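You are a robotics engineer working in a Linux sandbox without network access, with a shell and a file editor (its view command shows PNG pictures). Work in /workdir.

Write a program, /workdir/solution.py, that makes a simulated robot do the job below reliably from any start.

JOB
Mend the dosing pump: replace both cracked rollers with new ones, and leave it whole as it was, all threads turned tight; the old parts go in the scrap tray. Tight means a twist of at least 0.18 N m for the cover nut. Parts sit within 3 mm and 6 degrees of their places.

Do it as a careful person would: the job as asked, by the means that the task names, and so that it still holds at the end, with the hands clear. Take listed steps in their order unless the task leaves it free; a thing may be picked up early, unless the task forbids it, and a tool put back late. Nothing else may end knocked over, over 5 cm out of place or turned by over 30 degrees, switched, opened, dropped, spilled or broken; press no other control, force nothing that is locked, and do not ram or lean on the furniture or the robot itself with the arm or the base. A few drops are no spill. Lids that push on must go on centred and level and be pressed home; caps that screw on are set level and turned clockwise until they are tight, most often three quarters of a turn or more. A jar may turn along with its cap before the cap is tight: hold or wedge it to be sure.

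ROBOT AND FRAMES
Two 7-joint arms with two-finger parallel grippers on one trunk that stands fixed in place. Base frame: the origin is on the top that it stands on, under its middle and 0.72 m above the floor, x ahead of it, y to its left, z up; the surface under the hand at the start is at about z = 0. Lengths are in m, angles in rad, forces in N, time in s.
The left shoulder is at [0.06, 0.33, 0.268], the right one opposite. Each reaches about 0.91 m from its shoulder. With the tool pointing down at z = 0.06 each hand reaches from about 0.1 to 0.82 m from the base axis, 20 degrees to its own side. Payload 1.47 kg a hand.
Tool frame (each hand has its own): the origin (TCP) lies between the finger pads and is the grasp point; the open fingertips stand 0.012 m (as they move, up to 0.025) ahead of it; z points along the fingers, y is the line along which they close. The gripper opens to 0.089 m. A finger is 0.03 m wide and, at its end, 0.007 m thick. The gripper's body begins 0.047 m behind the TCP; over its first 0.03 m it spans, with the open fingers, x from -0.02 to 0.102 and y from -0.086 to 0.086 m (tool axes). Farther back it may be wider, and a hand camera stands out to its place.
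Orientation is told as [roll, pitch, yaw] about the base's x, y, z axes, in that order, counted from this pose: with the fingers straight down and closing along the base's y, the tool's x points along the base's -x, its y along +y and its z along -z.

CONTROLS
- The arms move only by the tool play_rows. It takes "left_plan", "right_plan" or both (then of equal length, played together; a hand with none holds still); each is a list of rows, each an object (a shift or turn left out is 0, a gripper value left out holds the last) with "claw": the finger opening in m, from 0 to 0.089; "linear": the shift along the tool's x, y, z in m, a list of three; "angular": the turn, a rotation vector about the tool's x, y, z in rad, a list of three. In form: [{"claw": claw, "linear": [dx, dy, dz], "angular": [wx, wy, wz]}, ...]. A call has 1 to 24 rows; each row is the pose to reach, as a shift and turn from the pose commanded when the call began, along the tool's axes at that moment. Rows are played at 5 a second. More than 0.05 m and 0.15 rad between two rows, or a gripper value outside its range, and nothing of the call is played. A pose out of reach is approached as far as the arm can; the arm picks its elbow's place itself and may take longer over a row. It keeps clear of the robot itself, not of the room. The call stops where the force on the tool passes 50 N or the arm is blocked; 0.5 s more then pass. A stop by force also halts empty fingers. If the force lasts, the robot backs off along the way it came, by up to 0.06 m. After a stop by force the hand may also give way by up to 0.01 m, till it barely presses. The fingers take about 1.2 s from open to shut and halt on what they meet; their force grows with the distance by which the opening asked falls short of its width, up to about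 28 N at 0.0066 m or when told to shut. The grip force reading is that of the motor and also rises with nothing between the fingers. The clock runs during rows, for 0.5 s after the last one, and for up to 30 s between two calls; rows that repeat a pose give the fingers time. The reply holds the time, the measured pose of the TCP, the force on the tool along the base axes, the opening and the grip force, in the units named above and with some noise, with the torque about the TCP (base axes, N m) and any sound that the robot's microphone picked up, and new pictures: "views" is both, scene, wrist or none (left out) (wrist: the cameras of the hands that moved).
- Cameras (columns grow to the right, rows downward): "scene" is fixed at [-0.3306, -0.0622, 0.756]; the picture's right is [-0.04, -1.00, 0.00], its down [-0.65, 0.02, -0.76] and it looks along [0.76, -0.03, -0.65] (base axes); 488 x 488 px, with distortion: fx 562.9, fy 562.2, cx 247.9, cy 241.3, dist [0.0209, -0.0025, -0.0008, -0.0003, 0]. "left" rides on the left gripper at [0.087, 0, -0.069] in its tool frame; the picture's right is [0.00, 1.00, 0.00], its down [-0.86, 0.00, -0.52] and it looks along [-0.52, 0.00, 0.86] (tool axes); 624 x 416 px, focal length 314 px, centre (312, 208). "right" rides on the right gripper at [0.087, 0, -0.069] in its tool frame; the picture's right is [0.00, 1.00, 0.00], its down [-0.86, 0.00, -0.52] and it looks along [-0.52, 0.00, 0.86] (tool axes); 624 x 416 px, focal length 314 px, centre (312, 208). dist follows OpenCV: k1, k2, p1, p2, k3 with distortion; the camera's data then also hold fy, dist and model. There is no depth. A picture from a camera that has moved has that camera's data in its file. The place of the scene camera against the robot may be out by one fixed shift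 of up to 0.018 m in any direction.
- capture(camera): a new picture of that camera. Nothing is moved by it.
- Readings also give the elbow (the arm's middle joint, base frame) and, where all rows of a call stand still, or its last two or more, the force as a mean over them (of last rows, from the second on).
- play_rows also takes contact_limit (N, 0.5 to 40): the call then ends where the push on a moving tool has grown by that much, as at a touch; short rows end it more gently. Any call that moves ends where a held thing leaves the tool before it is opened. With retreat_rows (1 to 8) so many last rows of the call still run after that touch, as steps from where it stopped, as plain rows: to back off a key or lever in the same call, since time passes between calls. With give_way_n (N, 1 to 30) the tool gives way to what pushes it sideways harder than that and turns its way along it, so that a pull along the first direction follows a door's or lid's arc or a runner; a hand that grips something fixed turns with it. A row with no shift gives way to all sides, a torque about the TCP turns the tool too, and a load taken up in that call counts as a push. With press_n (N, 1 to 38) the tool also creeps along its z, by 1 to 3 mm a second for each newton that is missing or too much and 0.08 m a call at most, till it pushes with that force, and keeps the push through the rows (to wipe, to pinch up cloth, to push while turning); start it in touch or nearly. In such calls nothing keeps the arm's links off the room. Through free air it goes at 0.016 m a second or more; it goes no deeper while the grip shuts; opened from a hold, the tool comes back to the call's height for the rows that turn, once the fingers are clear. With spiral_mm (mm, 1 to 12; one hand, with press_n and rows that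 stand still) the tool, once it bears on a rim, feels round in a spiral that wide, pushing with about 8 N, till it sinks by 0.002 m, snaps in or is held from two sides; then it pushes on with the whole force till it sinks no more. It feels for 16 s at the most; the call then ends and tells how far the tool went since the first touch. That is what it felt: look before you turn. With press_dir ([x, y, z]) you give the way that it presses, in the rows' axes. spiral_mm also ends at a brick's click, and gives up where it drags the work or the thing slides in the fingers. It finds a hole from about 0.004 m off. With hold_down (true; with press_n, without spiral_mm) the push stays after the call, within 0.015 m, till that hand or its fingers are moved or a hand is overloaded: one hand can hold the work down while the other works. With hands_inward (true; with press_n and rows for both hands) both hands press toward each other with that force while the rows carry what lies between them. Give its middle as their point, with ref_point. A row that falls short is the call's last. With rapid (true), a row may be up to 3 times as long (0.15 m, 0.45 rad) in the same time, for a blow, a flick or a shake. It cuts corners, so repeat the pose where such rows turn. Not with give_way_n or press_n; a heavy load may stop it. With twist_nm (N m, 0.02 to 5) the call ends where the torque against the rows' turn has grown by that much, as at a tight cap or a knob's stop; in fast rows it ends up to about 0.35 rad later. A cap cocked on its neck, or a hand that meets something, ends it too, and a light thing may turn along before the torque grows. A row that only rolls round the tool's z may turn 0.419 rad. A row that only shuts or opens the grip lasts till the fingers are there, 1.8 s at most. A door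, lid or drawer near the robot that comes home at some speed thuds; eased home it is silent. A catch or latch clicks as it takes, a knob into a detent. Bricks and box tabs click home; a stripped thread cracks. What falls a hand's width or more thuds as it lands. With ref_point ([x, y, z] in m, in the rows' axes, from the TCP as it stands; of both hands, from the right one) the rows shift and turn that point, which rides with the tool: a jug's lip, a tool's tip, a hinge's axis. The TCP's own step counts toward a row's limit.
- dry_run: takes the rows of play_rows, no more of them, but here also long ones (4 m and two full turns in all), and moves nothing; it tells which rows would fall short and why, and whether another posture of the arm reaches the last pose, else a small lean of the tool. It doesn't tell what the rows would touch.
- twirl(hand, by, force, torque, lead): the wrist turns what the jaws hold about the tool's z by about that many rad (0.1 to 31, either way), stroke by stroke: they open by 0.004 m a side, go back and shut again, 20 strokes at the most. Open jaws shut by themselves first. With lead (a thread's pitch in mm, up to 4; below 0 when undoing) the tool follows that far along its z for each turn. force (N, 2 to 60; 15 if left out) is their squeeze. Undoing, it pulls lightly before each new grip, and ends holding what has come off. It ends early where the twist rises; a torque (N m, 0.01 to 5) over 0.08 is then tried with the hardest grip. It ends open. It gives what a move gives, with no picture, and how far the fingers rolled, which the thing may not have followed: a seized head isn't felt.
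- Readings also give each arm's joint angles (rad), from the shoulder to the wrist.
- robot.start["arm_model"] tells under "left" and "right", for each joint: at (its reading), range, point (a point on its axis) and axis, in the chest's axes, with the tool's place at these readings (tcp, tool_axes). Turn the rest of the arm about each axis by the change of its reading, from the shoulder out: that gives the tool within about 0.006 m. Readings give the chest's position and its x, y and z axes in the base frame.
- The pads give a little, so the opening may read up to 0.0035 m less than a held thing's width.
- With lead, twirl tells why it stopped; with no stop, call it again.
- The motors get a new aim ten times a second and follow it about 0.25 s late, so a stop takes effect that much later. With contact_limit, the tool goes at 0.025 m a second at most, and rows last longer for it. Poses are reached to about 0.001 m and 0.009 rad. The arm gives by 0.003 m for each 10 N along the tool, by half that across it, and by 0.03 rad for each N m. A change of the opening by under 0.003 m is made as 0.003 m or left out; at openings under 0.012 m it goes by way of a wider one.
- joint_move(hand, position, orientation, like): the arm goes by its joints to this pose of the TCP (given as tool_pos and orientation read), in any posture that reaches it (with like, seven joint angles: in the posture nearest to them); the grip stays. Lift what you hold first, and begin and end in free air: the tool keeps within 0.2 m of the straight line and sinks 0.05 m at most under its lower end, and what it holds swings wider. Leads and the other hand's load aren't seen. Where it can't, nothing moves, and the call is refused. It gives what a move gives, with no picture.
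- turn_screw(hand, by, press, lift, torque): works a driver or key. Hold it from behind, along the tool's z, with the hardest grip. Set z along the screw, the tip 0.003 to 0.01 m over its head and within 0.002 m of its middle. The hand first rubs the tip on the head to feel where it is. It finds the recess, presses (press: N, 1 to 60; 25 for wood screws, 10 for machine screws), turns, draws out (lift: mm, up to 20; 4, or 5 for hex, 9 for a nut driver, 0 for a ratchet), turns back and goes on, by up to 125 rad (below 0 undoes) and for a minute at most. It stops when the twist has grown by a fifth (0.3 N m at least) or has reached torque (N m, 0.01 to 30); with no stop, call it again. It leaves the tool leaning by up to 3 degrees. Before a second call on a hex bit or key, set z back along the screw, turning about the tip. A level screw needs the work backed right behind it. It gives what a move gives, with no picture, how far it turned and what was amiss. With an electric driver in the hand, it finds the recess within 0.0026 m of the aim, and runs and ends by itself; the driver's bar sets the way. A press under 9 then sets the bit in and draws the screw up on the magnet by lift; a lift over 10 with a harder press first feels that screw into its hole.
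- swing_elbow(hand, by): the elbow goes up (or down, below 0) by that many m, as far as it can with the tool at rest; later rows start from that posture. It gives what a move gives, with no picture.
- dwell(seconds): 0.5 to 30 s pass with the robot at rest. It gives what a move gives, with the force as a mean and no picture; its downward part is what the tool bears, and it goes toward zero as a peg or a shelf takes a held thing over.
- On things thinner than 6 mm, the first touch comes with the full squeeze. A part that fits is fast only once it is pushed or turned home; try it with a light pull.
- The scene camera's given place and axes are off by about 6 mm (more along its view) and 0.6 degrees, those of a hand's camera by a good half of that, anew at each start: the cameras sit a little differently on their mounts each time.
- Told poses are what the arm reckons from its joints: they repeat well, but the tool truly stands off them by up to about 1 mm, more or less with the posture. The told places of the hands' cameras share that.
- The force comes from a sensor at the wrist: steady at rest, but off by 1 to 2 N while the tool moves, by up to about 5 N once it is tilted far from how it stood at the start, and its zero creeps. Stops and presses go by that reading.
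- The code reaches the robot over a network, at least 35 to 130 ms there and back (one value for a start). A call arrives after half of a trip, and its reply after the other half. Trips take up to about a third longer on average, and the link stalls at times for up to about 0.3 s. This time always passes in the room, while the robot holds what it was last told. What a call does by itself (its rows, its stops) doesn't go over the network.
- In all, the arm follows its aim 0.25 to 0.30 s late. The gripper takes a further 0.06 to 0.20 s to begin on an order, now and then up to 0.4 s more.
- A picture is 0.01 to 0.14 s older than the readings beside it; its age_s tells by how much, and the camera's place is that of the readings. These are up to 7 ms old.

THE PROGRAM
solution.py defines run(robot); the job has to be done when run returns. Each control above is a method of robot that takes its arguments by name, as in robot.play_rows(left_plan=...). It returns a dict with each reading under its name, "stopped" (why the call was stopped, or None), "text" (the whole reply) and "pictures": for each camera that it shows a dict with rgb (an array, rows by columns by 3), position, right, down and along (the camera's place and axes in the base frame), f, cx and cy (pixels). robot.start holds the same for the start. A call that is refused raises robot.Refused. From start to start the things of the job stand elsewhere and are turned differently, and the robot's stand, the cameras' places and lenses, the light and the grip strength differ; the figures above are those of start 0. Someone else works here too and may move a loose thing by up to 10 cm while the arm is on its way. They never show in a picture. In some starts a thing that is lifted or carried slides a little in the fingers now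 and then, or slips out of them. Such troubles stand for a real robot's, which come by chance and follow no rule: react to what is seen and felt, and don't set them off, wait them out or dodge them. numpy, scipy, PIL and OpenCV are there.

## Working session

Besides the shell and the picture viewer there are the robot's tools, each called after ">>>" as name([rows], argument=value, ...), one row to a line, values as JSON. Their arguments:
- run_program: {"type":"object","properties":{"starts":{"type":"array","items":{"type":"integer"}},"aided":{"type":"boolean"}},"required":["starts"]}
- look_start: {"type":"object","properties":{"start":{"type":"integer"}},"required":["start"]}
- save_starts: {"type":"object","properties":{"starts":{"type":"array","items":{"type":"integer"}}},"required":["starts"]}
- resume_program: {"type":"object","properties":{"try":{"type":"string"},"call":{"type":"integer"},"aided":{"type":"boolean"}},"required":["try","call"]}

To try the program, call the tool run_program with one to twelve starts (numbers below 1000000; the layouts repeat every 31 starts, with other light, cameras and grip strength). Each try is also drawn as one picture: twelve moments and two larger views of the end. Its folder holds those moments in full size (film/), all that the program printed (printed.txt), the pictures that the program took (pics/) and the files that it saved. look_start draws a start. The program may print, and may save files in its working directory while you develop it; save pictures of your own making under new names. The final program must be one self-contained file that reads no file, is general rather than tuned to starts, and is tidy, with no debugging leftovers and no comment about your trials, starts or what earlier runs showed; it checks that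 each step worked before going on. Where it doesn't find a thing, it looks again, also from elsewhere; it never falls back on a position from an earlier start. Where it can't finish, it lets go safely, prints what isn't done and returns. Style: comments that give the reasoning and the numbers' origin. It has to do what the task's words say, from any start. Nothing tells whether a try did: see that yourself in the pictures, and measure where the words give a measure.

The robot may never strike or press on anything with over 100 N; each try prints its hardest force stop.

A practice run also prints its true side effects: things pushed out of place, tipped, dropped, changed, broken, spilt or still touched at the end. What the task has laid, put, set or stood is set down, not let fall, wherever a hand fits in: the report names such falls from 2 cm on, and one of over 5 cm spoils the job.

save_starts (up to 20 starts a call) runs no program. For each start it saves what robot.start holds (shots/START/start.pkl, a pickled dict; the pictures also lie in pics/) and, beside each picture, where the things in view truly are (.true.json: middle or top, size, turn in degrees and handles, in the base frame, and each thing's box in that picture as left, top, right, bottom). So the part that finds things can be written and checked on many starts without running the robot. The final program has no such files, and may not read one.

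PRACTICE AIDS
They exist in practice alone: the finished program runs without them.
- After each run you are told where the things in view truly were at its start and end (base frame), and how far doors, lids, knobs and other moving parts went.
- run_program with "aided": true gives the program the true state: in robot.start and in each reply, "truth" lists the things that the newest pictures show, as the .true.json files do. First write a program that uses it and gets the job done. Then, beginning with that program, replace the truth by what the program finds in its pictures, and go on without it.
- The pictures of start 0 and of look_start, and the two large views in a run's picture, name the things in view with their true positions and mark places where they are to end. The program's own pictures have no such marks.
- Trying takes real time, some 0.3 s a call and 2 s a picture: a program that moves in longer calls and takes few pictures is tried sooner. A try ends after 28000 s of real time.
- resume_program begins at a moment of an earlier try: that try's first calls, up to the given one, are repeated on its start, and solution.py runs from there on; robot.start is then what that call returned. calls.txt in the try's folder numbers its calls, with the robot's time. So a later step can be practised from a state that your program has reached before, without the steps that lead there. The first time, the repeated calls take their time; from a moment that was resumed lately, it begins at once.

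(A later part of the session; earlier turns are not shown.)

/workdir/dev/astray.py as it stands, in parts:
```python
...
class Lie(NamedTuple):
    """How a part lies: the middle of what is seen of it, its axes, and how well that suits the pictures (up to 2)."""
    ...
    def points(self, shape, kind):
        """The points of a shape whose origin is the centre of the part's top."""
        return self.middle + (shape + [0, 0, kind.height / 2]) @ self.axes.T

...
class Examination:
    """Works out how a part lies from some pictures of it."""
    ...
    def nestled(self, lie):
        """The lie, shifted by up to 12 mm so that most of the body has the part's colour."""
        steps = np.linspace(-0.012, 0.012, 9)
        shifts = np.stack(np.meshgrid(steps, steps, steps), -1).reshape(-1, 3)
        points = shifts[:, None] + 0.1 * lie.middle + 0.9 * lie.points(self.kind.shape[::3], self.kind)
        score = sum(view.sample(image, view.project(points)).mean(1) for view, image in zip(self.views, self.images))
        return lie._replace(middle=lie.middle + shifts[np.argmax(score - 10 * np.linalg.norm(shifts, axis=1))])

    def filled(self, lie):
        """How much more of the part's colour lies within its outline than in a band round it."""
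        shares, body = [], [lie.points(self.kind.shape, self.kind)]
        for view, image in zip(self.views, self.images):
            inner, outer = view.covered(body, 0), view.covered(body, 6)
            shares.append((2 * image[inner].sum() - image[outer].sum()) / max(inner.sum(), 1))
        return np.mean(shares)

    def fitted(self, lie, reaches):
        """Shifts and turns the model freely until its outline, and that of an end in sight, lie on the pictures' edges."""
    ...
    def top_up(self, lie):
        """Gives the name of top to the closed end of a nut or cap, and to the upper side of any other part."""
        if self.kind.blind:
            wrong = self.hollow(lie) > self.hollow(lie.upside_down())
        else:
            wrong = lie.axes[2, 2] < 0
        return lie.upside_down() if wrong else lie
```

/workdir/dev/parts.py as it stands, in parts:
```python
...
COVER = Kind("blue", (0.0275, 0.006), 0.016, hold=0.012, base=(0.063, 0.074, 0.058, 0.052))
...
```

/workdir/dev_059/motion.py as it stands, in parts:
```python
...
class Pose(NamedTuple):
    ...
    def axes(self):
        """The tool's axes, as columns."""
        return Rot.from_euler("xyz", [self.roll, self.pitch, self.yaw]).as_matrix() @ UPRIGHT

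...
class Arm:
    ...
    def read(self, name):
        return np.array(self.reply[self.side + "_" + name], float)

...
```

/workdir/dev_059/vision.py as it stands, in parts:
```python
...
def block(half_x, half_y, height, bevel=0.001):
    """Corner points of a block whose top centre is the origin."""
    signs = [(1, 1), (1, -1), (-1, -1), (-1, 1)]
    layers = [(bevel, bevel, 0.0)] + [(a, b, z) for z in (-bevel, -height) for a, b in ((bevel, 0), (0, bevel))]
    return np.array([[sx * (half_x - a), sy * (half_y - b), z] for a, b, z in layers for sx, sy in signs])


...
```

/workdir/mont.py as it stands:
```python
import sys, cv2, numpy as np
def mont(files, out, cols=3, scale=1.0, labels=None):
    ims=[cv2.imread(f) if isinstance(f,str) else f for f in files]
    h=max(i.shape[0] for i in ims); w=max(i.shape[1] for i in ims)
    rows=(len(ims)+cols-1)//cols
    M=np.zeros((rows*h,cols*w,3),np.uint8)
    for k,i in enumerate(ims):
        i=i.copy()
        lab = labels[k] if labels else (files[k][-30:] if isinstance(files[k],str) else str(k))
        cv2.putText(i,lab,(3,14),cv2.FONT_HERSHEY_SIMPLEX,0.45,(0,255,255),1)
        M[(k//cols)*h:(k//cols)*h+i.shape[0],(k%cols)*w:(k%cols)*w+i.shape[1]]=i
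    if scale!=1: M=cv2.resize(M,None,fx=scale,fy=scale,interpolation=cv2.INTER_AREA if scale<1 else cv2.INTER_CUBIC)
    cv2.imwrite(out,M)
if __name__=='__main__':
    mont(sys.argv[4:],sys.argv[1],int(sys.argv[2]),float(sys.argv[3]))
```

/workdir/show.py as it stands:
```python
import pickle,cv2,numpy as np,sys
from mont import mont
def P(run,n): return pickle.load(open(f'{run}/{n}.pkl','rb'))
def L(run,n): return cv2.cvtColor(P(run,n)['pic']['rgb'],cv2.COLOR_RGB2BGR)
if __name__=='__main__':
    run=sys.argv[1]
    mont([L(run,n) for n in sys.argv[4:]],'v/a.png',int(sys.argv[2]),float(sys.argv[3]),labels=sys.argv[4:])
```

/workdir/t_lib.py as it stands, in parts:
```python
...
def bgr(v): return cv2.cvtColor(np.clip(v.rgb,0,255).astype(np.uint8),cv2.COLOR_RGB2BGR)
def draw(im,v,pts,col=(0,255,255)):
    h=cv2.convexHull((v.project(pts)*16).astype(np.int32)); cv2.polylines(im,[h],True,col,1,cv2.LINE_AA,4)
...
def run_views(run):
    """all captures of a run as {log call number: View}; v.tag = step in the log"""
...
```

```bash
cd /workdir && sed -n 560,900p dev/flow.py
```

```text
    def survey(self):
        """Finds the tray and the new rollers, and maps the free bench."""
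        for view in self.views:
            view.set_mount(self.arm.mount)
        lookouts = [(0.02, -0.02), (-0.3, -0.02), (-0.12, -0.12), (0.05, 0.15), (-0.45, 0.05), (0.08, -0.17), (-0.15, 0.1),
                    (-0.35, -0.15)]
        pump_parts = [part for part in self.parts if part.where == "pump"]
        for count, view in enumerate(self.looks([self.pump.point(u, v, 0) for u, v in lookouts])):
            self.views.append(view)
            if count == 0:
                continue
            self.map, self.parts = None, pump_parts
            trays = self.loose(self.views, TRAY)[:1]
            known = self.solids() + self.trunk + [Solid(seen.top, seen.yaw, TRAY.half) for seen in trays]
            self.map = BenchMap(self.views, known, self.pump)
            rollers = self.loose(self.views, NEW_ROLLER)[:2]
            if trays and len(rollers) == 2:
                self.tray = Part("scrap tray", TRAY, trays[0].top, trays[0].yaw, "bench")
                self.new_rollers = [Part("new roller", NEW_ROLLER, seen.top, self.pump.yaw, "bench", old.seat, old.rise)
                                    for seen, old in zip(rollers, self.old_rollers)]
                self.parts = pump_parts + [self.tray] + self.new_rollers
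                spots = self.free_spots(self.cover)
                if spots:  # the largest part has the first choice
                    self.cover.spot = Solid(at(spots[0][0], COVER.tall), spots[0][1], COVER.base)
                    return
        raise Failure("there is no room on the bench for the cover" if self.tray else
                      "the scrap tray and two new rollers were not all found")

    def free_spots(self, part):
        """(place, heading, cost) on the bare bench with room for a part and the fingers; roomy and near to the pump first."""
        kind, bench = part.kind, self.map
        kept = [other.spot for other in self.parts if other is not part and other.spot and other.where == "pump"]
        things = self.solids(part) + kept + [Solid(self.tray.top, self.tray.yaw, TRAY.half)]
        gaps = np.min([solid.beside(bench.cells) for solid in things] + [-bench.in_unknown], axis=0)
        trunk = np.min([solid.beside(bench.cells) for solid in self.trunk], axis=0)
        # An arm folds to 0.2 m and, lifting, stretches to 0.69 m; the bench ends 0.37 m before the pump.
        strain = np.max([np.abs(np.linalg.norm(bench.cells[..., :2] - arm.shoulder, axis=2) - 0.445)
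                         for arm in (self.arm, self.main_arm)], axis=0)
        handy = (strain < 0.215) & (trunk > 0.09) & (np.abs(self.pump.local(bench.cells)[..., 1]) < 0.26)
        cramped = np.maximum(0.13 - trunk, 0) + np.maximum(0.15 - bench.cells[..., 0], 0) + np.maximum(strain - 0.16, 0)
        way = np.linalg.norm(bench.cells[..., :2] - self.pump.place, axis=2) + 3 * cramped
        yaws, costs = np.radians([0] if kind.round else range(0, 180, 15)), []
        for yaw in yaws:
            foot = Solid(np.zeros(3), yaw, kind.base or kind.half, kind.radius if kind.round else 0)
            gap, room, even_room, from_trunk = (bench.least_under(image, foot)
                                                for image in (gaps, bench.room, bench.even_room, trunk))
            # On the mat's edge a small part would lean; the cover does so by 1.4 degrees only.
            cost = way + (0.2 if kind is COVER else 0.8) * (even_room < 0.012) + 10 * np.maximum(0.045 - gap, 0)
            costs.append(np.where(handy & (gap > 0.012) & (room > 0) & (from_trunk > 0.02), cost, np.inf))
        costs, spots = np.dstack(costs), []
        for _ in range(20):
            cell = np.unravel_index(np.argmin(costs), costs.shape)[:2]
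            spots += [(bench.cells[cell], yaws[k], costs[cell][k]) for k in np.argsort(costs[cell]) if costs[cell][k] < np.inf]
            costs[np.linalg.norm(bench.cells - bench.cells[cell], axis=2) < 0.035] = np.inf
        return spots

    def recognise(self, part, view):
        """Takes the part's place from the picture, if that shows it standing within the 10 cm that it may be moved, or so."""
        near = [seen for seen in self.loose([view], part.kind, part) if np.linalg.norm(seen.top - part.top) < 0.13]
        if not near:  # its patch may run into a neighbour's, or a lean spoil some of its outline
            near = [seen for seen in [settle(view, part.kind, part.top, part.yaw)] if seen.share > 0.6]
        if near:
            seen = min(near, key=lambda seen: np.linalg.norm(seen.top - part.top))
            top, yaw = part.top, part.yaw
            if np.linalg.norm(seen.top - top) > 0.008:
                part.floor = None
            part.stand(seen.top, seen.yaw)
            for scrap in self.parts:
                if part is self.tray and scrap.where == "tray":  # it has gone along
                    scrap.top = part.top + turned(part.yaw - yaw) @ (scrap.top - top)
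        return bool(near)

    def review(self):
        """Sees from above where the loose things stand that may have been moved to where the hand is."""
        place = self.arm.aim
        near = [part for part in self.parts
                if part.where == "bench" and np.linalg.norm((part.top - place)[:2]) < 0.2 + part.kind.radius]
        for view in self.looks([place + [0.09, 0, 0]] if near else [], 0.3):
            for part in near:
                self.recognise(part, view)

    def clearance(self, points, part):
        """How far points are from the bench and from the known things other than this part."""
        return np.min([solid.distance(points) for solid in self.solids(part) + self.trunk] + [points[..., 2] - MAT / 2], axis=0)

    def resting(self, part, ray, axes):
        """How a part that is turned this way comes to rest when it is let down along a ray (points, downward)."""
        kind, lie = part.kind, Lie(np.zeros(3), axes)
        sunk = -lie.points(kind.skin, kind)[:, 2].min()
        return Lie(ray[np.argmax(np.append(self.clearance(ray - [0, 0, sunk], part)[:-1], 0) <= 0)], axes)

    def doubt(self, part, place):
        """What speaks against a find, in merit.

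        Few things get farther than 15 cm, none lies within another (but for a pin), and the fingers may have been there.
        """
        within = any(solid.distance(place) < 0.002 for solid in self.solids(part) + self.trunk if solid.half.min() > 0.0065)
        return (2 * max(np.linalg.norm(place[:2] - part.top[:2]) - 0.15, 0) + 0.3 * within
                + 0.3 * sum(np.linalg.norm(place - other) < 0.02 for other in part.in_vain))

    def suspects(self, part, view):
        """Where a picture from above shows something like the part, as (merit, place, ray to it), the likeliest first."""
        kind, examination, found = part.kind, Examination([view], part.kind), []
        twins = [other.place for other in self.parts if other is not part and other.kind is kind and other.solids()]
        pixels = [(view.project(seen.top), ring_merit(kind, seen)) for seen in self.loose([view], kind, part)]
        pixels += [(pixel, 0.0) for pixel in peaks(patches(view, kind, view.place[2] - 0.04), 0.2)[:60]]
        for pixel, least in pixels:
            ray = view.on_plane(pixel, np.arange(0.17, 0.004, -0.001)[:, None])  # nothing rests higher than a perched cover
            place = self.resting(part, ray, np.eye(3)).middle
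            if (place[2] < ray[0, 2] and np.linalg.norm(place - view.place) < 0.6
                    and (self.pump.owns(place) or np.linalg.norm(place[:2] - part.top[:2]) < 0.06)
                    and self.map.look_up(self.map.in_clutter, place) < 0.03
                    and all(np.linalg.norm(place[:2] - top[:2]) > 1.2 * kind.radius for top in twins)):
                starts = [self.resting(part, ray, axes) for axes in attitudes(kind)]
                merit = max(examination.best(starts, 4 if kind.round else 8).merit, least)
                found.append((merit - self.doubt(part, place), place, ray))
        return sorted(found, key=lambda suspect: -suspect[0])

    def examine(self, part, views, ray):
        """How the part lies, by close pictures, if it is somewhere on this ray."""
        kind, examination, free = part.kind, Examination(views, part.kind), self.clearance(ray, part)
        likely = sum(view.at_points(patches(view, kind, 0.17 + kind.radius), ray) for view in views)
        middle = ray[np.argmax(likely - 20 * np.maximum(free - kind.tall, 0) - 9 * (free < 0))]  # not in the air, not in a thing
        starts = [self.resting(part, ray, axes) for axes in attitudes(kind)]
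        starts += [examination.nestled(Lie(middle, axes)) for axes in attitudes(kind)]
        if np.linalg.norm(ray - part.seat, axis=1).min() < 0.03:
            starts.append(Lie(part.seat - [0, 0, kind.height / 2], turned(part.seat_yaw)))
        lies = [examination.top_up(examination.best(starts, 8 if kind.round else 12))]
        lies += [Lie(seen.top - [0, 0, kind.height / 2], np.eye(3), ring_merit(kind, seen))
                 for seen in self.loose(views, kind, part) if np.linalg.norm(ray - seen.top, axis=1).min() < 0.02]
        return max(lies, key=lambda lie: lie.merit)

    def lookouts(self, place):
        """Pictures from over a place, first with the camera over it and then the hand, and from all along the bench."""
        yield from self.looks([place + [0.09, 0, 0], place], 0.3)
        along = ((-0.15, 0), (0.08, 0), (-0.35, 0), (-0.15, -0.17), (-0.15, 0.15), (0.08, 0.18), (0.08, -0.17), (-0.6, 0.05))
        yield from self.looks([self.pump.point(u, v, 0) for u, v in along])

    def search(self, part):
        """Finds a part wherever and however it lies.

        A part in clear sight has a merit of 1.35 or more, one half hidden about 1.1, and look-alikes mostly less than 1.
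        So a doubtful find counts only when a few more pictures have shown nothing better.
        """
        part.where, part.floor, tried, far_views, best = "lost", None, [], [], Lie(None, None)
        for count, view in enumerate(self.lookouts(part.top)):
            far_views.append(view)
            fresh = ((place, ray) for merit, place, ray in self.suspects(part, view)
                     if merit > max(best.merit - 0.3, 0.7) and all(np.linalg.norm(place - other) > 0.02 for other in tried))
            for place, ray in islice(fresh, 3):
                views = self.look_closely(part, place)
                tried += [place] * bool(views)
                if len(views) < 2:
                    views += [far for far in far_views if far.in_sight(place)][-3:] or [view]
                lie = self.examine(part, views, ray)
                merit = lie.merit - self.doubt(part, lie.middle) - 0.6 * (len(views) < 2)  # one picture flatters
                best = max(best, lie._replace(merit=merit), key=lambda lie: lie.merit)
                if best.merit > 1.3:
                    break
            if best.merit > max(1.3 - 0.1 * count, 1.0):
                break
        if best.merit < 0.85:
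            raise Failure("the %s is not to be seen" % part.name)
        self.note_lie(part, best)

    @staticmethod
    def note_lie(part, lie):
        """Tells from its lie whether a part is in its seat, stands on the bench or is astray."""
        kind, lowest = part.kind, lie.points(part.kind.skin, part.kind)[:, 2].min()
        # Its height is what the pictures tell least well, but it cannot hover over the bench or be sunk in it.
        if lowest < 0.008:
            lie = lie._replace(middle=lie.middle + [0, 0, np.clip(lowest, 0, MAT + 0.002) - lowest])
        if kind.round:  # the grips count from a level x axis
            lie = lie._replace(axes=Rot.from_euler("xz", [lie.tilt, heading(lie.axes[:, 2:]) + np.pi / 2]).as_matrix())
        elif lie.axes[:2, 0] @ unit(part.yaw) < 0:
            lie = lie._replace(axes=lie.axes * [-1, -1, 1])
        part.lie, part.where, top = lie, "astray", lie.points(np.zeros(3), kind)
        off = top - part.seat - [0, 0, np.clip(top[2] - part.seat[2], 0, THREAD) * (kind is NUT)]
        askew = 0 if kind.round else abs(np.sin(heading(lie.axes) - part.seat_yaw))
        if lie.tilt < 0.15 and np.linalg.norm(off) < 0.0035 and askew < 0.15:
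            part.top, part.yaw, part.where = top - off, part.seat_yaw, "pump"
        elif lie.tilt < 0.12 and lowest < MAT + 0.002 and not part.missed:
            part.stand(at(top, kind.tall + MAT / 2), heading(lie.axes))

    def find_tray(self):
        if not any(self.recognise(self.tray, view) for view in self.lookouts(self.tray.top)):
            raise Failure("the scrap tray is not to be seen")

    def shows(self, part, top, yaw):
        """Whether a new picture shows the part within 4 mm of that place."""
        seen = settle(self.look(), part.kind, top, yaw)
        return seen.share > 0.4 and np.linalg.norm(seen.top - top) < 0.004


# ---------------------------------------------------------------- the job

class Mechanic(Surveyor):
    """The steps of the job."""

    # -------- taking and laying down

    def seat_poses(self, part, lift=0.0):
        """Grips at a part's seat. The fingers close across the rotor, where the pump has room for them."""
        if part.kind is NUT:
            poses = [self.arm.with_wrist(part.seat, wrist) for wrist in (0, 0.8, -0.8, 1.6, -1.6, 2.3, -2.3)]
        elif part is self.held and not part.kind.round:
            poses = [Pose(part.seat, part.seat_yaw - part.turn + turn) for turn in ((0, np.pi) if part.kind is BAR else (0,))]
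        else:
            poses = sorted((Pose(part.seat, part.seat_yaw + turn) for turn in (0, np.pi)),
                           key=lambda pose: abs(self.arm.wrist_for(pose)))
        offset = part.offset if part is self.held else [0, 0, part.kind.hold]
        return [pose.moved_to(part.seat + [0, 0, lift] - pose.axes @ offset) for pose in poses]

    def take_out(self, part):
        """Takes a part that is not screwed on straight up out of the pump."""
        pose = self.approach(self.seat_poses(part), HOVER, part.kind.width + 0.013)
        self.lower_round(part, pose)
        self.close_on(part)
        if self.back_off(part.rise, step=0.005, contact_limit=25):  # the cap pops at under 10 N
            self.go([pose], step=0.005, contact_limit=5)
            self.let_go("pump")
            raise Failure("the %s does not come off" % part.name)

    def hover_over(self, part):
        """Goes to HOVER short of the best grip on a part that stands on the bench, and returns that grip's pose.

        A round part in a corner is gripped with a lean and little play; any other as it was in the pump.
        """
        kind = part.kind
        if kind.round:
            leans = [(0.0, 0.0)] + [(pitch, shift) for pitch in (-0.35, -0.55, 0.5, 0.9) for shift in (0.0, -0.007, 0.007)]
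            choices = [(grip_pose(kind, part.top, yaw, pitch, shift), 0.3 * abs(shift))
                       for yaw in np.radians(range(0, 360, 10)) for pitch, shift in leans]
        else:
            choices = [(grip_pose(kind, part.top, part.yaw + turn), -0.01 * np.cos(turn + part.turn)) for turn in (0, np.pi)]
        return self.open_over(part, choices, kind.width)

    def open_over(self, part, choices, width):
        """Goes to HOVER short of the best of these grips with 9 mm of play for each finger, or else with 4 mm."""
        try:
            return self.approach(self.ranked(choices, width + 0.018, part), HOVER, width + 0.018)
        except NoWay:
            return self.approach(self.ranked(choices, width + 0.008, part), HOVER, width + 0.008)

    def pick_up(self, part):
        """Takes a part from the bench. It may be moved at any time, so it is looked at from above and between the fingers."""
        for _ in range(6):
            pose = self.hover_over(part)
            top, yaw, view = part.top, part.yaw, self.look()
            if not self.recognise(part, view):
                break
            pose = pose._replace(place=pose.place + part.top - top, yaw=pose.yaw + part.yaw - yaw)
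            room = self.room([pose], self.outside(self.arm.width), part)[0][0]
            if np.linalg.norm(part.top - top) < 0.008 and abs(part.yaw - yaw) < 0.2 and room > 0:
                self.go([pose.backed(0.03)], step=0.005, contact_limit=8)
                self.lower_round(part, pose)
                if self.shows(part, part.top, part.yaw):
                    self.close_on(part)
                    # With its foot on the mat's edge a small part leans by up to 20 degrees, and stays so in the fingers.
                    if part.floor is None and part.kind is not COVER and 0.12 < mat_share(view, part.kind, part.top) < 0.6:
                        part.true_grip = False
                    self.back_off(0.02, step=0.007)
                    return
                self.back_off(HOVER, step=0.015)
        part.lose()

    def lift_out(self, part, pose, width):
        """Grips a part from HOVER short of this pose, and lifts it clear of any pin or stud that it may have caught on.

        It goes straight up or, in a corner, at the slant that leaves the most room.
        """
        self.lower_round(part, pose, 8)  # they may brush past what the part lies against
        self.close_on(part, width)
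        slants = [np.zeros(2)] + [slope * unit(np.radians(angle)) for slope in (0.25, 0.5, 0.8) for angle in range(0, 360, 20)]
        ways = [[pose.moved_to(pose.place + rise * at(slant, 1)) for rise in np.linspace(0.008, max(part.rise, HOVER), 5)]
                for slant in slants]
        room = [np.minimum(np.min(self.room(way, self.outside(width))[::2], axis=0), 0.008) for way in ways]
        order = np.argsort(0.004 * np.linalg.norm(slants, axis=1) - np.min(room, axis=1) - np.mean(room, axis=1))
        way = next((ways[k] for k in order[:12] if self.arm.trial(ways[k])[0]), [pose.backed(HOVER)])
        with suppress(NoWay):  # it is in the hand, however far that has got
            if self.go(way[-1:], step=0.005, contact_limit=15):
                self.lower(pose, 5)
                self.let_go("lost")
                raise Failure("the %s is stuck" % part.name)

    def gather(self, part):
        """Takes a part that lies anyhow."""
        for width, choices in any_grips(part.kind, part.lie):
            with suppress(NoWay):
                return self.lift_out(part, self.open_over(part, choices, width), width)
        raise NoWay("no grip on the %s has room" % part.name)

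    def make_room(self, part):
        """Lays the nearest loose part elsewhere, if it stands within the room that a finger needs."""
        outline = np.vstack([solid.corners() for solid in part.solids()])
        gaps = {other: min(solid.beside(outline).min() for solid in other.solids())
                for other in self.parts if other is not part and other is not self.tray and other.where == "bench"}
        if min(gaps.values(), default=1) > 0.03:
            raise NoWay("nothing loose is in the way of the " + part.name)
        other = min(gaps, key=gaps.get)
        self.pick_up(other)
        self.empty_hand()

    def prise_out(self, part):
        """Takes a part from a tight corner; if neither hand has found room, with fingers that squeeze past what is beside it."""
        kind = part.kind
        play, least = (0.008, 0.001) if part.defeats < 2 else (0.005, -0.0025)
        if part.where == "bench":
            if not all(self.recognise(part, view) for view in self.looks([part.top + [0.09, 0, 0]], 0.3)):
                return part.lose()
            part.lie, part.where = Lie(part.top - [0, 0, kind.height / 2], turned(part.yaw)), "astray"
        foot = min(self.feet, key=lambda foot: foot.beside(part.place))
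        away = at(unit(heading((part.place - foot.top)[:, None])), 0)
        for width, choices in any_grips(kind, part.lie):
            poses = self.tight_grips(part, [pose for pose, _ in choices], width, width + play, least)[:6]
            # The robot's own outline of a foot is up to 3 mm wider than ours; the nearest pose that it allows is the best.
            for shift in np.linspace(0, 0.003, 5):
                with suppress(NoWay):
                    pose = self.approach([pose.moved_to(pose.place + shift * away) for pose in poses], HOVER, width + play)
                    return self.lift_out(part, pose, width)
        raise NoWay("no grip on the %s has room" % part.name)

    def seize(self, part):
        """Takes a part that is neither in its seat nor lost, by the gentlest means that gets at it."""
        for means in (self.pick_up if part.where == "bench" else self.gather, self.make_room, self.prise_out):
            with suppress(NoWay):
                return means(part)
        part.defeats += 1
        raise NoWay("the fingers cannot get at the " + part.name)

    def fetch(self, part):
        """Has the other hand bring a part that the working hand cannot get at."""
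        self.change_hands()
        try:
            for _ in range(4):
                if part.where in ("bench", "astray", "lost"):
                    self.next_step(part)(part)
        finally:
            self.empty_hand()
            self.change_hands()
```

```bash
cd /workdir && sed -n 1,130p dev/parts.py
```

```text
# ---------------------------------------------------------------- the parts and how they are found

TIP = 0.025  # how far the nearly shut fingertips stand ahead of the TCP
MAT = 0.003  # the mat's thickness


class Kind:
    """A kind of thing. Its place is the centre of its top, its heading that of its length.

    half: half length and width of what is seen and gripped (one number: a radius); height: of that;
    hold: the TCP's height over the top in a grip; base: half length, half width and height of a
    body under it, and the half width of its foot; holes: their places along its length, and radii;
    blind: whether it has a hole in its underside alone. The sizes are those of this pump model, in m.
    """

    def __init__(self, colour, half, height, hold=0.0, base=None, holes=(), blind=False):
        self.colour, self.height, self.hold, self.base, self.blind = colour, height, hold, base, blind
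        self.ways_up = (1,) if blind or base else (1, -1)
        self.round = np.isscalar(half)
        self.half = np.broadcast_to(half, 2).astype(float)
        self.width = 2 * self.half[1]
        self.tall = height + (base[2] if base else 0)
        self.radius = half if self.round else float(np.hypot(*(base or half)[:2]))
        self.shape = cylinder(half, height) if self.round else block(*half, height)
        self.spine = np.array([0, 0, height / 2] if self.round else [half[0] / 2, 0, 0])  # where the pads hold it, each way
        # Its outside, which must not hit anything on the way.
        x, y = (base or self.half)[:2]
        top, foot = (-height, base[3]) if base else (0, y)
        self.skin = skin([(-self.tall, -x, x, -foot, foot), (top, -x, x, -y, y)], 9, self.round).reshape(-1, 3)
        self.outlines = [(self.shape, colour)]
        self.face = [(circle(half, 0) if self.round else block(*half, 0, 0), None)]
        self.face += [(circle(radius, 0) + [along, 0, 0], "dark") for along, radius in holes]
        if holes:  # a white side has the grey of the bench, a green one lies in shadow; top and holes always stand out
            self.outlines = [(circle(half, 0) if self.round else block(*half, 0, 0), colour)]
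            self.outlines += [(circle(radius, 0) + [along, 0, 0], "not " + colour) for along, radius in holes]


# Each hold leaves the fingertips 1 to 3 mm over what lies under the part or, for a roller, beside it.
NUT = Kind("dark", 0.013, 0.018, hold=0.010, blind=True)
COVER = Kind("blue", (0.0275, 0.006), 0.016, hold=0.012, base=(0.063, 0.074, 0.058, 0.052))
CAP = Kind("red", 0.009, 0.013, hold=0.014, blind=True)
BAR = Kind("green", (0.030, 0.010), 0.010, hold=0.0165, holes=[(-0.0205, 0.0031), (0, 0.0046), (0.0205, 0.0031)])
OLD_ROLLER = Kind("brown", 0.009, 0.024, hold=0.0125)
NEW_ROLLER = Kind("white", 0.009, 0.024, hold=0.0125, holes=[(0, 0.0038)])
TRAY = Kind("red", (0.075, 0.060), 0.030)


class Sighting:
    """Where a thing was seen; share is the part of its outline that lay on an edge of the picture."""

    def __init__(self, top, yaw, share):
        self.top, self.yaw, self.share = top, yaw, share


def settle(view, kind, top, yaw, reaches=(7, 4, 3)):
    """Slides and turns the model at its height until its outlines lie on the picture's edges."""
    start = x = np.array([top[0], top[1], yaw] + [0.0] * len(kind.outlines))
    # Weak pulls fix what the edges leave free. Each outline may be a little fat or thin all round.
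    pulls = np.array([30, 30, 1e3 if kind.round else 1] + [2] * len(kind.outlines))
    for reach in reaches:
        edges = [outline_edges(view, shape, at(x, top[2]), turned(x[2]), tint, reach) for shape, tint in kind.outlines]

        def misses(x):
            return np.concatenate([edge_misses(view, found, at(x, top[2]), turned(x[2])) + fat
                                   for found, fat in zip(edges, x[3:])])

        x = least_squares(lambda x: np.concatenate([misses(x), (x - start) * pulls]), x, loss="soft_l1",
                          f_scale=reach / 6, x_scale=[1e-3, 1e-3, 1e-2] + [1] * len(edges)).x
    in_sight = sum(max(found[3], 0.5 * OUTLINE_POINTS) for found in edges)
    return Sighting(at(x, top[2]), x[2], (np.abs(misses(x)) < 1.0).sum() / in_sight)


def mat_share(view, kind, place):
    """How much of the floor round a thing's foot is the blue mat rather than the grey bench."""
    ring = at(place, 0) + circle(kind.radius + 0.008, 0)
    mat, grey = (view.at_points(view.mask(colour), ring).sum() for colour in ("mat", "white"))
    return mat / max(mat + grey, 1)


def ring_places(view):
    """Where a white ring of a roller's size, with a dark bore and darker round it, lies at a roller's height."""
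    top = NEW_ROLLER.tall + MAT / 2
    steps = np.arange(-0.33, 0.33, 0.001)
    middle = view.on_plane(view.centre - [0, 60], top)
    grid = np.dstack(np.meshgrid(middle[0] + steps, middle[1] + steps, [top]))
    pixel = view.project(grid)
    light = np.log(blurred(view.sample(view.light, pixel), 0.8) + 10)
    ring, outside = ring_values(light, 6.3), ring_values(light, 13)
    score = np.minimum(0.5 * (ring[1] - blurred(light, 1.0)), ring[4] - outside[8])
    score *= (view.sample(view.open & view.mask("white"), pixel) > 0.5) & view.inside(pixel, 6)
    return [grid[row, column] for column, row in peaks(score, 0.04)[:8]]


def sightings(view, kind, floor=None):
    """All things of a kind that stand on the bench in this picture; floor is the height under them, if it is known."""
    guesses = []
    if kind is NEW_ROLLER:
        guesses = [(place, 0.0) for place in ring_places(view)]
    else:
        top = kind.tall + MAT / 2
        # On the mat a nut's top may shine; on the brighter bench its shadow is dark as well.
        colours = ("dark", "black") if kind is NUT else (kind.colour,)
        for pixels in (blob for colour in colours for blob in view.blobs(view.mask(colour), 25)):
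            flat = view.on_plane(pixels, top - kind.height / 2)[:, :2]
            box = cv2.boxPoints(cv2.minAreaRect((flat * 1000).astype(np.float32))) / 1000
            length = max(box[1] - box[0], box[2] - box[1], key=np.linalg.norm)
            place, yaw = at(box.mean(0), top), np.arctan2(length[1], length[0])
            area = cv2.contourArea(cv2.convexHull(view.project(place + kind.shape @ turned(yaw).T).astype(np.float32)))
            if 0.5 * area < len(pixels) < 1.5 * area:
                guesses.append((place, yaw))
    found = []
    for place, yaw in guesses:
        # A pixel covers more ground from afar; the search must not jump to the next edge of a small thing.
        pixels_across = kind.width * view.focal / np.linalg.norm(place - view.place)
        reaches = np.clip(pixels_across * np.array([0.12, 0.07, 0.04]), 2, 10)
        under = MAT * (mat_share(view, kind, place) > 0.33) if floor is None else floor  # the thing hides some of the mat
        top = view.on_plane(view.project(place), kind.tall + under)
        seen = settle(view, kind, top, yaw, reaches)
        if seen.share > (0.8 if kind is NEW_ROLLER else 0.55):  # bolts and print make 0.75 of a roller's outline
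            found.append(seen)
    return found
```

```bash
cd /workdir && cat > t52.py <<'E'
exec(open('t_lib.py').read())
ims=[]
for run,ns,mid in (('060_start405',(181,184,187),(339,448,74)),('060_start413',(178,181,184),(328,199,72)),('056_start398',(330,333,336),(346,215,84))):
    pump,V=run_views(run)
    views=[V[n] for n in ns]; ex=Examination(views,COVER); mid=np.array(mid)/1000
    res=[]
    for tilt in (0,1.19,-1.19):
        rough=[ex.fitted(ex.nestled(Lie(mid,Rot.from_euler('xz',(tilt,yaw)).as_matrix())),(12,7)) for yaw in np.arange(8)*np.pi/8]
        r=max(rough,key=lambda l:l.merit); f=ex.top_up(ex.fitted(r,(6,3,3)))
        print(run,'start',round(tilt,2),'rough',round(r.merit,2),round(np.degrees(r.tilt)),'fine',round(f.merit,2),round(ex.filled(f),2),round(np.degrees(f.tilt)),(f.middle*1000).round(1),f.axes[:,2].round(2))
        res.append(f)
    for v in views:
        im=bgr(v)
        for f,col in zip(res,((0,255,255),(0,255,0),(0,0,255))):
            draw(im,v,f.points(block(.063,.074,.003,0)-[0,0,.016],COVER),col)
        ims.append(im)
mont(ims,'v/a.png',3,0.85)
E
python3 t52.py
```

```text
060_start405 start 0 rough 1.19 4 fine 1.45 0.65 6 [338.6 448.4  74.4] [-0.08 -0.07  0.99]
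060_start405 start 1.19 rough 0.81 67 fine 0.78 0.33 83 [334.  447.8  82.3] [-0.84 -0.54  0.12]
060_start405 start -1.19 rough 1.29 106 fine 1.4 0.63 75 [338.  447.8  75.1] [0.82 0.52 0.26]
060_start413 start 0 rough 1.42 5 fine 1.53 0.73 6 [327.5 198.5  72.3] [-0.08  0.08  0.99]
060_start413 start 1.19 rough 1.41 72 fine 1.47 0.71 74 [327.2 198.4  73.6] [ 0.79 -0.55  0.28]
060_start413 start -1.19 rough 1.24 60 fine 1.28 0.71 55 [327.6 197.3  75. ] [-0.68  0.46  0.57]
056_start398 start 0 rough 1.47 18 fine 1.62 0.8 22 [345.8 215.1  83.7] [ 0.35 -0.14  0.93]
056_start398 start 1.19 rough 1.6 22 fine 1.63 0.8 22 [345.8 215.1  83.7] [ 0.35 -0.14  0.93]
056_start398 start -1.19 rough 1.2 77 fine 1.39 0.69 52 [346.1 214.6  83.4] [-0.73  0.3   0.61]
```

View /workdir/v/a.png

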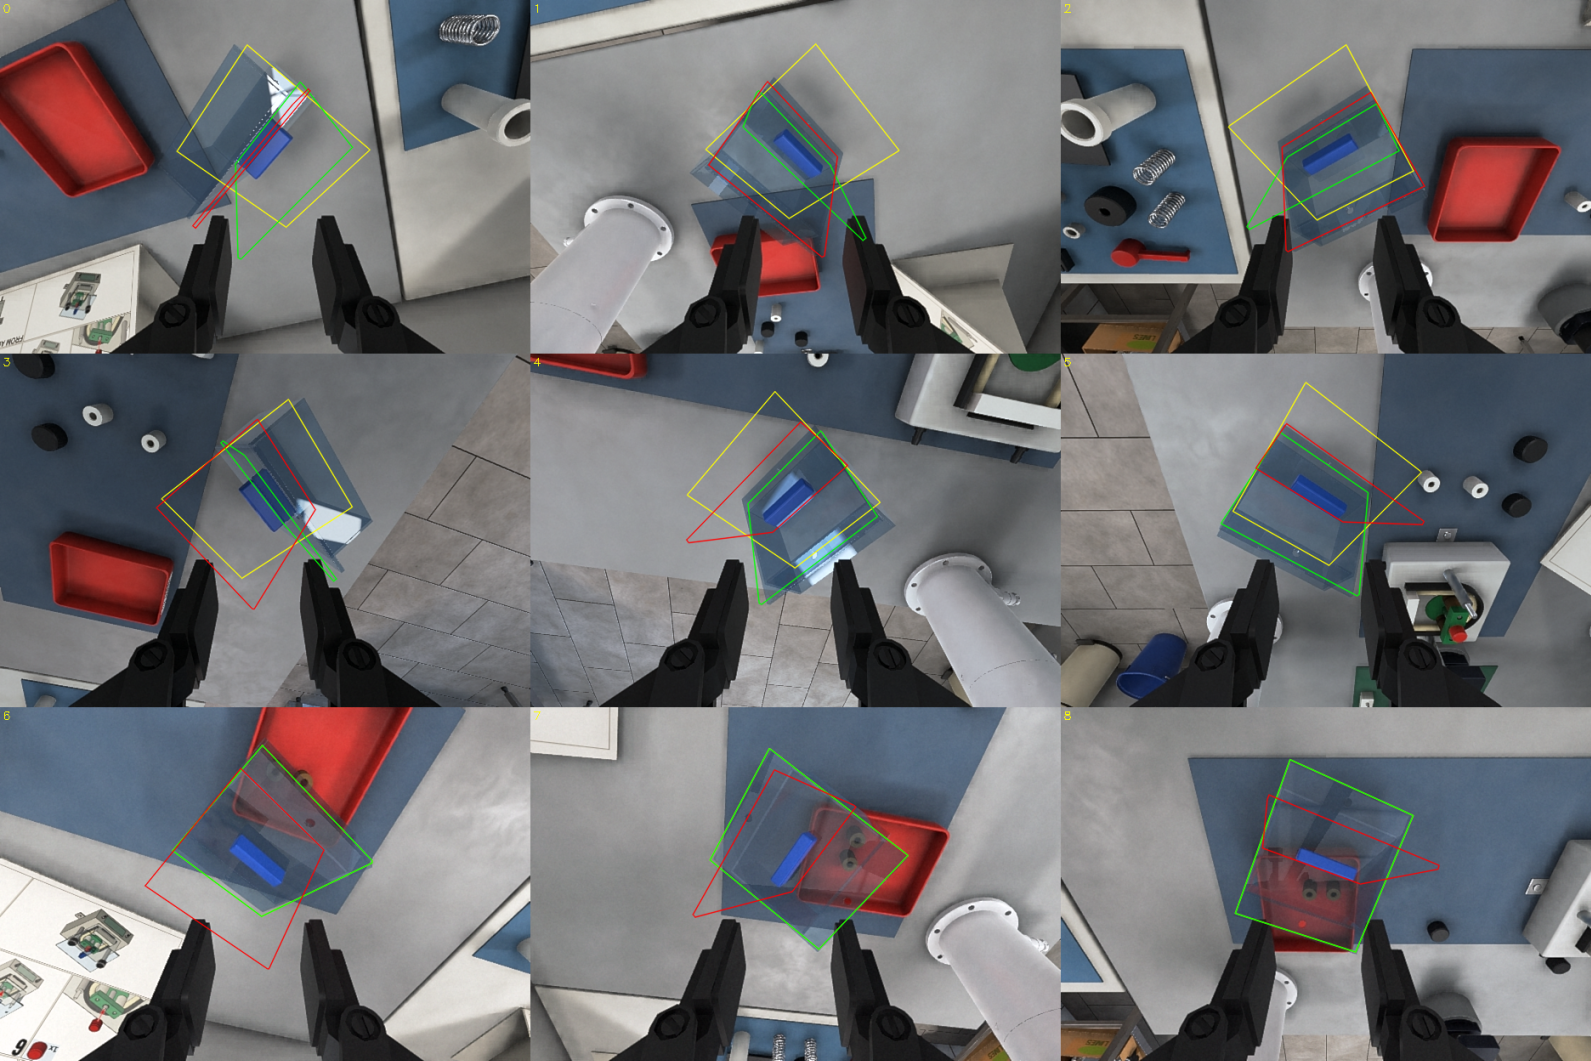

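```bash
cd /workdir && cat dev/vision.py
```

```text
# ---------------------------------------------------------------- pictures

def turned(yaw):
    c, s = np.cos(yaw), np.sin(yaw)
    return np.array([[c, -s, 0], [s, c, 0], [0, 0, 1.0]])


def circle(radius, z, n=36):
    a = np.arange(n) * 2 * np.pi / n
    return np.column_stack([radius * np.cos(a), radius * np.sin(a), np.full(n, z)])


def cylinder(radius, height, bevel=0.001):
    """Rim points of an upright cylinder whose top centre is the origin."""
    return np.vstack([circle(radius - bevel, 0), circle(radius, -bevel), circle(radius, -height)])


def block(half_x, half_y, height, bevel=0.001):
    """Corner points of a block whose top centre is the origin."""
    signs = [(1, 1), (1, -1), (-1, -1), (-1, 1)]
    layers = [(bevel, bevel, 0.0)] + [(a, b, z) for z in (-bevel, -height) for a, b in ((bevel, 0), (0, bevel))]
    return np.array([[sx * (half_x - a), sy * (half_y - b), z] for a, b, z in layers for sx, sy in signs])


def skin(sections, count=6, rounding=0.0):
    """Rings of points, 7 mm apart, round a body whose cross-sections are (z, x from, x to, y from, y to)."""
    sections = np.array(sorted(sections), float)
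    levels = np.union1d(np.arange(sections[0, 0], sections[-1, 0], 0.007).round(4), sections[:, 0])
    x0, x1, y0, y1 = (np.interp(levels, sections[:, 0], sections[:, k])[:, None] for k in range(1, 5))
    ring = np.array([(a, b) for a in np.linspace(-1, 1, count) for b in np.linspace(-1, 1, count) if 1 in (abs(a), abs(b))])
    a, b = (ring * (1 - rounding + rounding / np.linalg.norm(ring, axis=1, keepdims=True)) + 1).T / 2
    return np.dstack([x0 + a * (x1 - x0), y0 + b * (y1 - y0), levels[:, None] + 0 * a])


def disc(radius):
    return cv2.getStructuringElement(cv2.MORPH_ELLIPSE, (2 * radius + 1,) * 2)


def blurred(image, sigma):
    return cv2.GaussianBlur(image, (0, 0), sigma)


def ring_values(image, radius):
    """For each pixel the image's twelve values on a ring round it, least first."""
    return np.sort([np.roll(image, tuple(np.round(p[:2]).astype(int)), (0, 1)) for p in circle(radius, 0, 12)], axis=0)


def peaks(image, least):
    """The pixels (column, row) of an image's peaks, highest first."""
    found = (image > least) & (image == cv2.dilate(image, np.ones((15, 15), np.uint8)))
    return np.argwhere(found)[np.argsort(-image[found]), ::-1]


# Edges are sought in differences of channels: blur moves no edge in these.
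TINTS = {"dark": (-1 / 3, -1 / 3, -1 / 3), "white": (1 / 3, 1 / 3, 1 / 3), "red": (1, -0.5, -0.5),
         "green": (-0.25, 1, -0.25), "blue": (-0.5, -0.5, 1), "brown": (0, 1, -1)}


def weights(tint):
    """The channels' weights for how much of a colour a pixel has or, for "not green" and the like, lacks."""
    return np.array(TINTS[tint.split()[-1]]) * (-1 if tint.startswith("not ") else 1)


def white_balance(picture):
    """Channel gains that take the cast out: what is bright here (bench, card, robot) is grey or white."""
    rgb = np.asarray(picture["rgb"], np.float32)[::4, ::4, :3].reshape(-1, 3)
    rgb = rgb[rgb.max(1) < 250] + 1
    bright = rgb[rgb.min(1) > np.percentile(rgb.min(1), 55)]
    return (1 / np.median(bright / bright.mean(1, keepdims=True), axis=0)).astype(np.float32)


class View:
    """A picture of the hand's camera. `mount` (shift and turn, camera axes) corrects the told camera pose."""

    def __init__(self, picture, gains, mount, fingers=()):
        self.rgb = np.asarray(picture["rgb"], np.float32)[..., :3] * gains
        self.soft, self.light = blurred(self.rgb, 0.7), self.rgb.mean(2)
        self.told_place = np.array(picture["position"], float)
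        self.told_axes = Rot.from_matrix(np.column_stack([picture[k] for k in ("right", "down", "along")])).as_matrix()
        self.focal = float(picture["f"])
        self.centre = np.array([picture["cx"], picture["cy"]], float)
        self.set_mount(mount)
        self.open = ~self.covered(fingers, 4)

    def set_mount(self, mount):
        self.place = self.told_place + self.told_axes @ mount[:3]
        self.axes = self.told_axes @ Rot.from_rotvec(mount[3:]).as_matrix()

    def project(self, points):
        local = (np.asarray(points, float) - self.place) @ self.axes
        return local[..., :2] / np.maximum(local[..., 2:], 0.01) * self.focal + self.centre

    def on_plane(self, pixel, z):
        """Where the rays through these pixels meet the level plane at height z."""
        flat = (np.asarray(pixel, float) - self.centre) / self.focal
        ray = np.concatenate([flat, np.ones_like(flat[..., :1])], -1) @ self.axes.T
        return self.place + ray * (z - self.place[2]) / np.minimum(ray[..., 2:], -1e-3)

    def inside(self, pixel, border=2):
        rows, columns = self.rgb.shape[:2]
        return ((pixel >= border) & (pixel <= np.array([columns, rows]) - 1 - border)).all(-1)

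    def covered(self, bodies, margin):
        """The mask of the pixels that these convex bodies (arrays of points) cover."""
        mask = np.zeros(self.rgb.shape[:2], np.uint8)
        for points in bodies:
            hull = cv2.convexHull(self.project(points).round().astype(np.int32))
            cv2.fillConvexPoly(mask, hull, 1)
            cv2.polylines(mask, [hull], True, 1, 2 * margin + 1)
        return mask > 0

    def sample(self, image, pixel):
        """The image's values at pixels given as an array of (rows, columns, 2); 0 outside of it."""
        return cv2.remap(np.asarray(image, np.float32), np.clip(pixel, -1e4, 1e4).astype(np.float32), None, cv2.INTER_LINEAR)

    def at_points(self, image, points):
        return self.sample(image, self.project(np.reshape(points, (1, -1, 3))))[0]

    def in_sight(self, point):
        """Whether a point lies in the picture and not behind a finger."""
        return self.at_points(self.open, point)[0] > 0.5

    def background(self, image):
        """The median of a channel over a quarter of the picture's width round each pixel, without the fingers."""
        filled = np.clip(np.where(self.open, image, np.median(image[self.open])), 0, 255).astype(np.uint8)
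        small = cv2.resize(filled, None, fx=0.125, fy=0.125, interpolation=cv2.INTER_AREA)
        return cv2.resize(cv2.medianBlur(small, 21), image.shape[::-1]).astype(np.float32)

    def mask(self, colour):
        """The pixels of a colour, by ratios of channels, so that the exposure does not matter.

        Blue to green is 2 on the handle and 1.2 on the mat; red to green is 3.4 on cap and tray
        and 1.6 on an old roller; a nut has half the blue of the mat or bench round it.
        """
        r, g, b = np.moveaxis(blurred(self.rgb, 0.8) + 3, -1, 0)
        if colour in ("dark", "black"):
            grey = np.maximum(np.abs(b - r), np.abs(g - r)) < 0.15 * b + 6
            return grey & (b < (0.8 if colour == "dark" else 0.5) * self.background(b))
        return {"blue": (b > 1.6 * g) & (b > 2.2 * r),
                "red": (r > 2 * g) & (r > 2 * b),
                "green": (g > 1.5 * r) & (g > 1.25 * b),
                "brown": (r > 1.25 * g) & (r < 2.4 * g) & (g > 1.2 * b),
                "mat": (b > 1.22 * r) & (b < 2.2 * r) & (b > 1.08 * g) & (g > r),
                "white": (b < 1.2 * r) & (r < 1.2 * b) & (g < 1.15 * r) & (r < 1.15 * g)}[colour]

    def bare_bench(self):
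        """The pixels of the bare mat, those that look like the bare top, and those that surely are: they border on the mat.

        Shadows change by under 3 % a pixel, edges by more. A white card is half again as bright as the top.
        """
        light = blurred(self.light, 1.3) + 10
        smooth = self.open & (cv2.dilate(np.hypot(*np.gradient(np.log(light))), disc(1)) < 0.03)
        mat = cv2.morphologyEx((self.mask("mat") & smooth).astype(np.uint8), cv2.MORPH_OPEN, disc(3)) > 0
        grey = self.mask("white") & smooth & (light < 255)
        border = grey & (cv2.dilate(mat.astype(np.uint8), disc(14)) > 0)
        if not border.any():
            return mat, grey, border
        grey &= light < 1.25 * np.median(light[border])
        labels = cv2.connectedComponents(grey.astype(np.uint8), connectivity=4)[1]
        touch = np.bincount(labels[border & grey], minlength=labels.max() + 1)
        return mat, grey, grey & (touch[labels] > 30)

    def blobs(self, mask, least):
        """Pixel lists (column, row) of the mask's connected patches, largest first."""
        _, labels, stats, _ = cv2.connectedComponentsWithStats((mask & self.open).astype(np.uint8))
        order = [k for k in 1 + np.argsort(-stats[1:, 4]) if stats[k, 4] >= least]
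        return [np.argwhere(labels == k)[:, ::-1].astype(float) for k in order[:25]]


OUTLINE_POINTS = 80


def outline_edges(view, shape, place, axes, tint, reach):
    """Looks for the edge of a convex shape up to `reach` pixels from where it should be; with no tint, for any change.

    Returns the outline's points (in the shape's frame), the pixels found for them, the outward
    normals, and how many of the outline's points were in sight.
    """
    pixel = view.project(place + shape @ axes.T)
    hull = cv2.convexHull(pixel.astype(np.float32), returnPoints=False)[:, 0]
    corners = pixel[hull]
    sides = np.roll(corners, -1, 0) - corners
    lengths = np.linalg.norm(sides, axis=1) + 1e-9
    ends = np.cumsum(lengths)
    along = (np.arange(OUTLINE_POINTS) + 0.5) * ends[-1] / OUTLINE_POINTS
    side = np.searchsorted(ends, along)
    share = ((along - ends[side] + lengths[side]) / lengths[side])[:, None]
    points = shape[hull[side]] * (1 - share) + shape[np.roll(hull, -1)[side]] * share
    normals = sides[side][:, ::-1] * [1, -1] / lengths[side, None]
    start = view.project(place + points @ axes.T)
    normals *= np.sign(((start - corners.mean(0)) * normals).sum(1))[:, None]
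    steps = np.arange(-reach - 1.5, reach + 1.51, 0.5)
    profile = view.sample(view.soft, start[:, None] + steps[None, :, None] * normals[:, None])
    fall = profile[:, :-4] - profile[:, 4:]
    fall = fall @ weights(tint) if tint else np.linalg.norm(fall, axis=2) / np.sqrt(3)
    steps = steps[2:-2]
    # Of two edges on a line the nearer one wins unless the other is far stronger.
    best = np.clip(np.argmax(fall * np.exp(-0.5 * (steps / reach) ** 2), axis=1), 1, len(steps) - 2)
    a, b, c = (fall[np.arange(len(best)), best + k] for k in (-1, 0, 1))
    offset = steps[best] + 0.5 * np.clip(0.5 * (a - c) / np.minimum(a - 2 * b + c, -1e-3), -1, 1)
    in_sight = view.inside(start, reach + 2) & (view.sample(view.open, start[None])[0] > 0.5)
    good = in_sight & (b > max(4.0, 0.2 * np.percentile(b, 70)))
    return points[good], (start + offset[:, None] * normals)[good], normals[good], in_sight.sum()


def edge_misses(view, edges, place, axes):
    points, pixel, normals, _ = edges
    return ((view.project(place + points @ axes.T) - pixel) * normals).sum(1)
```

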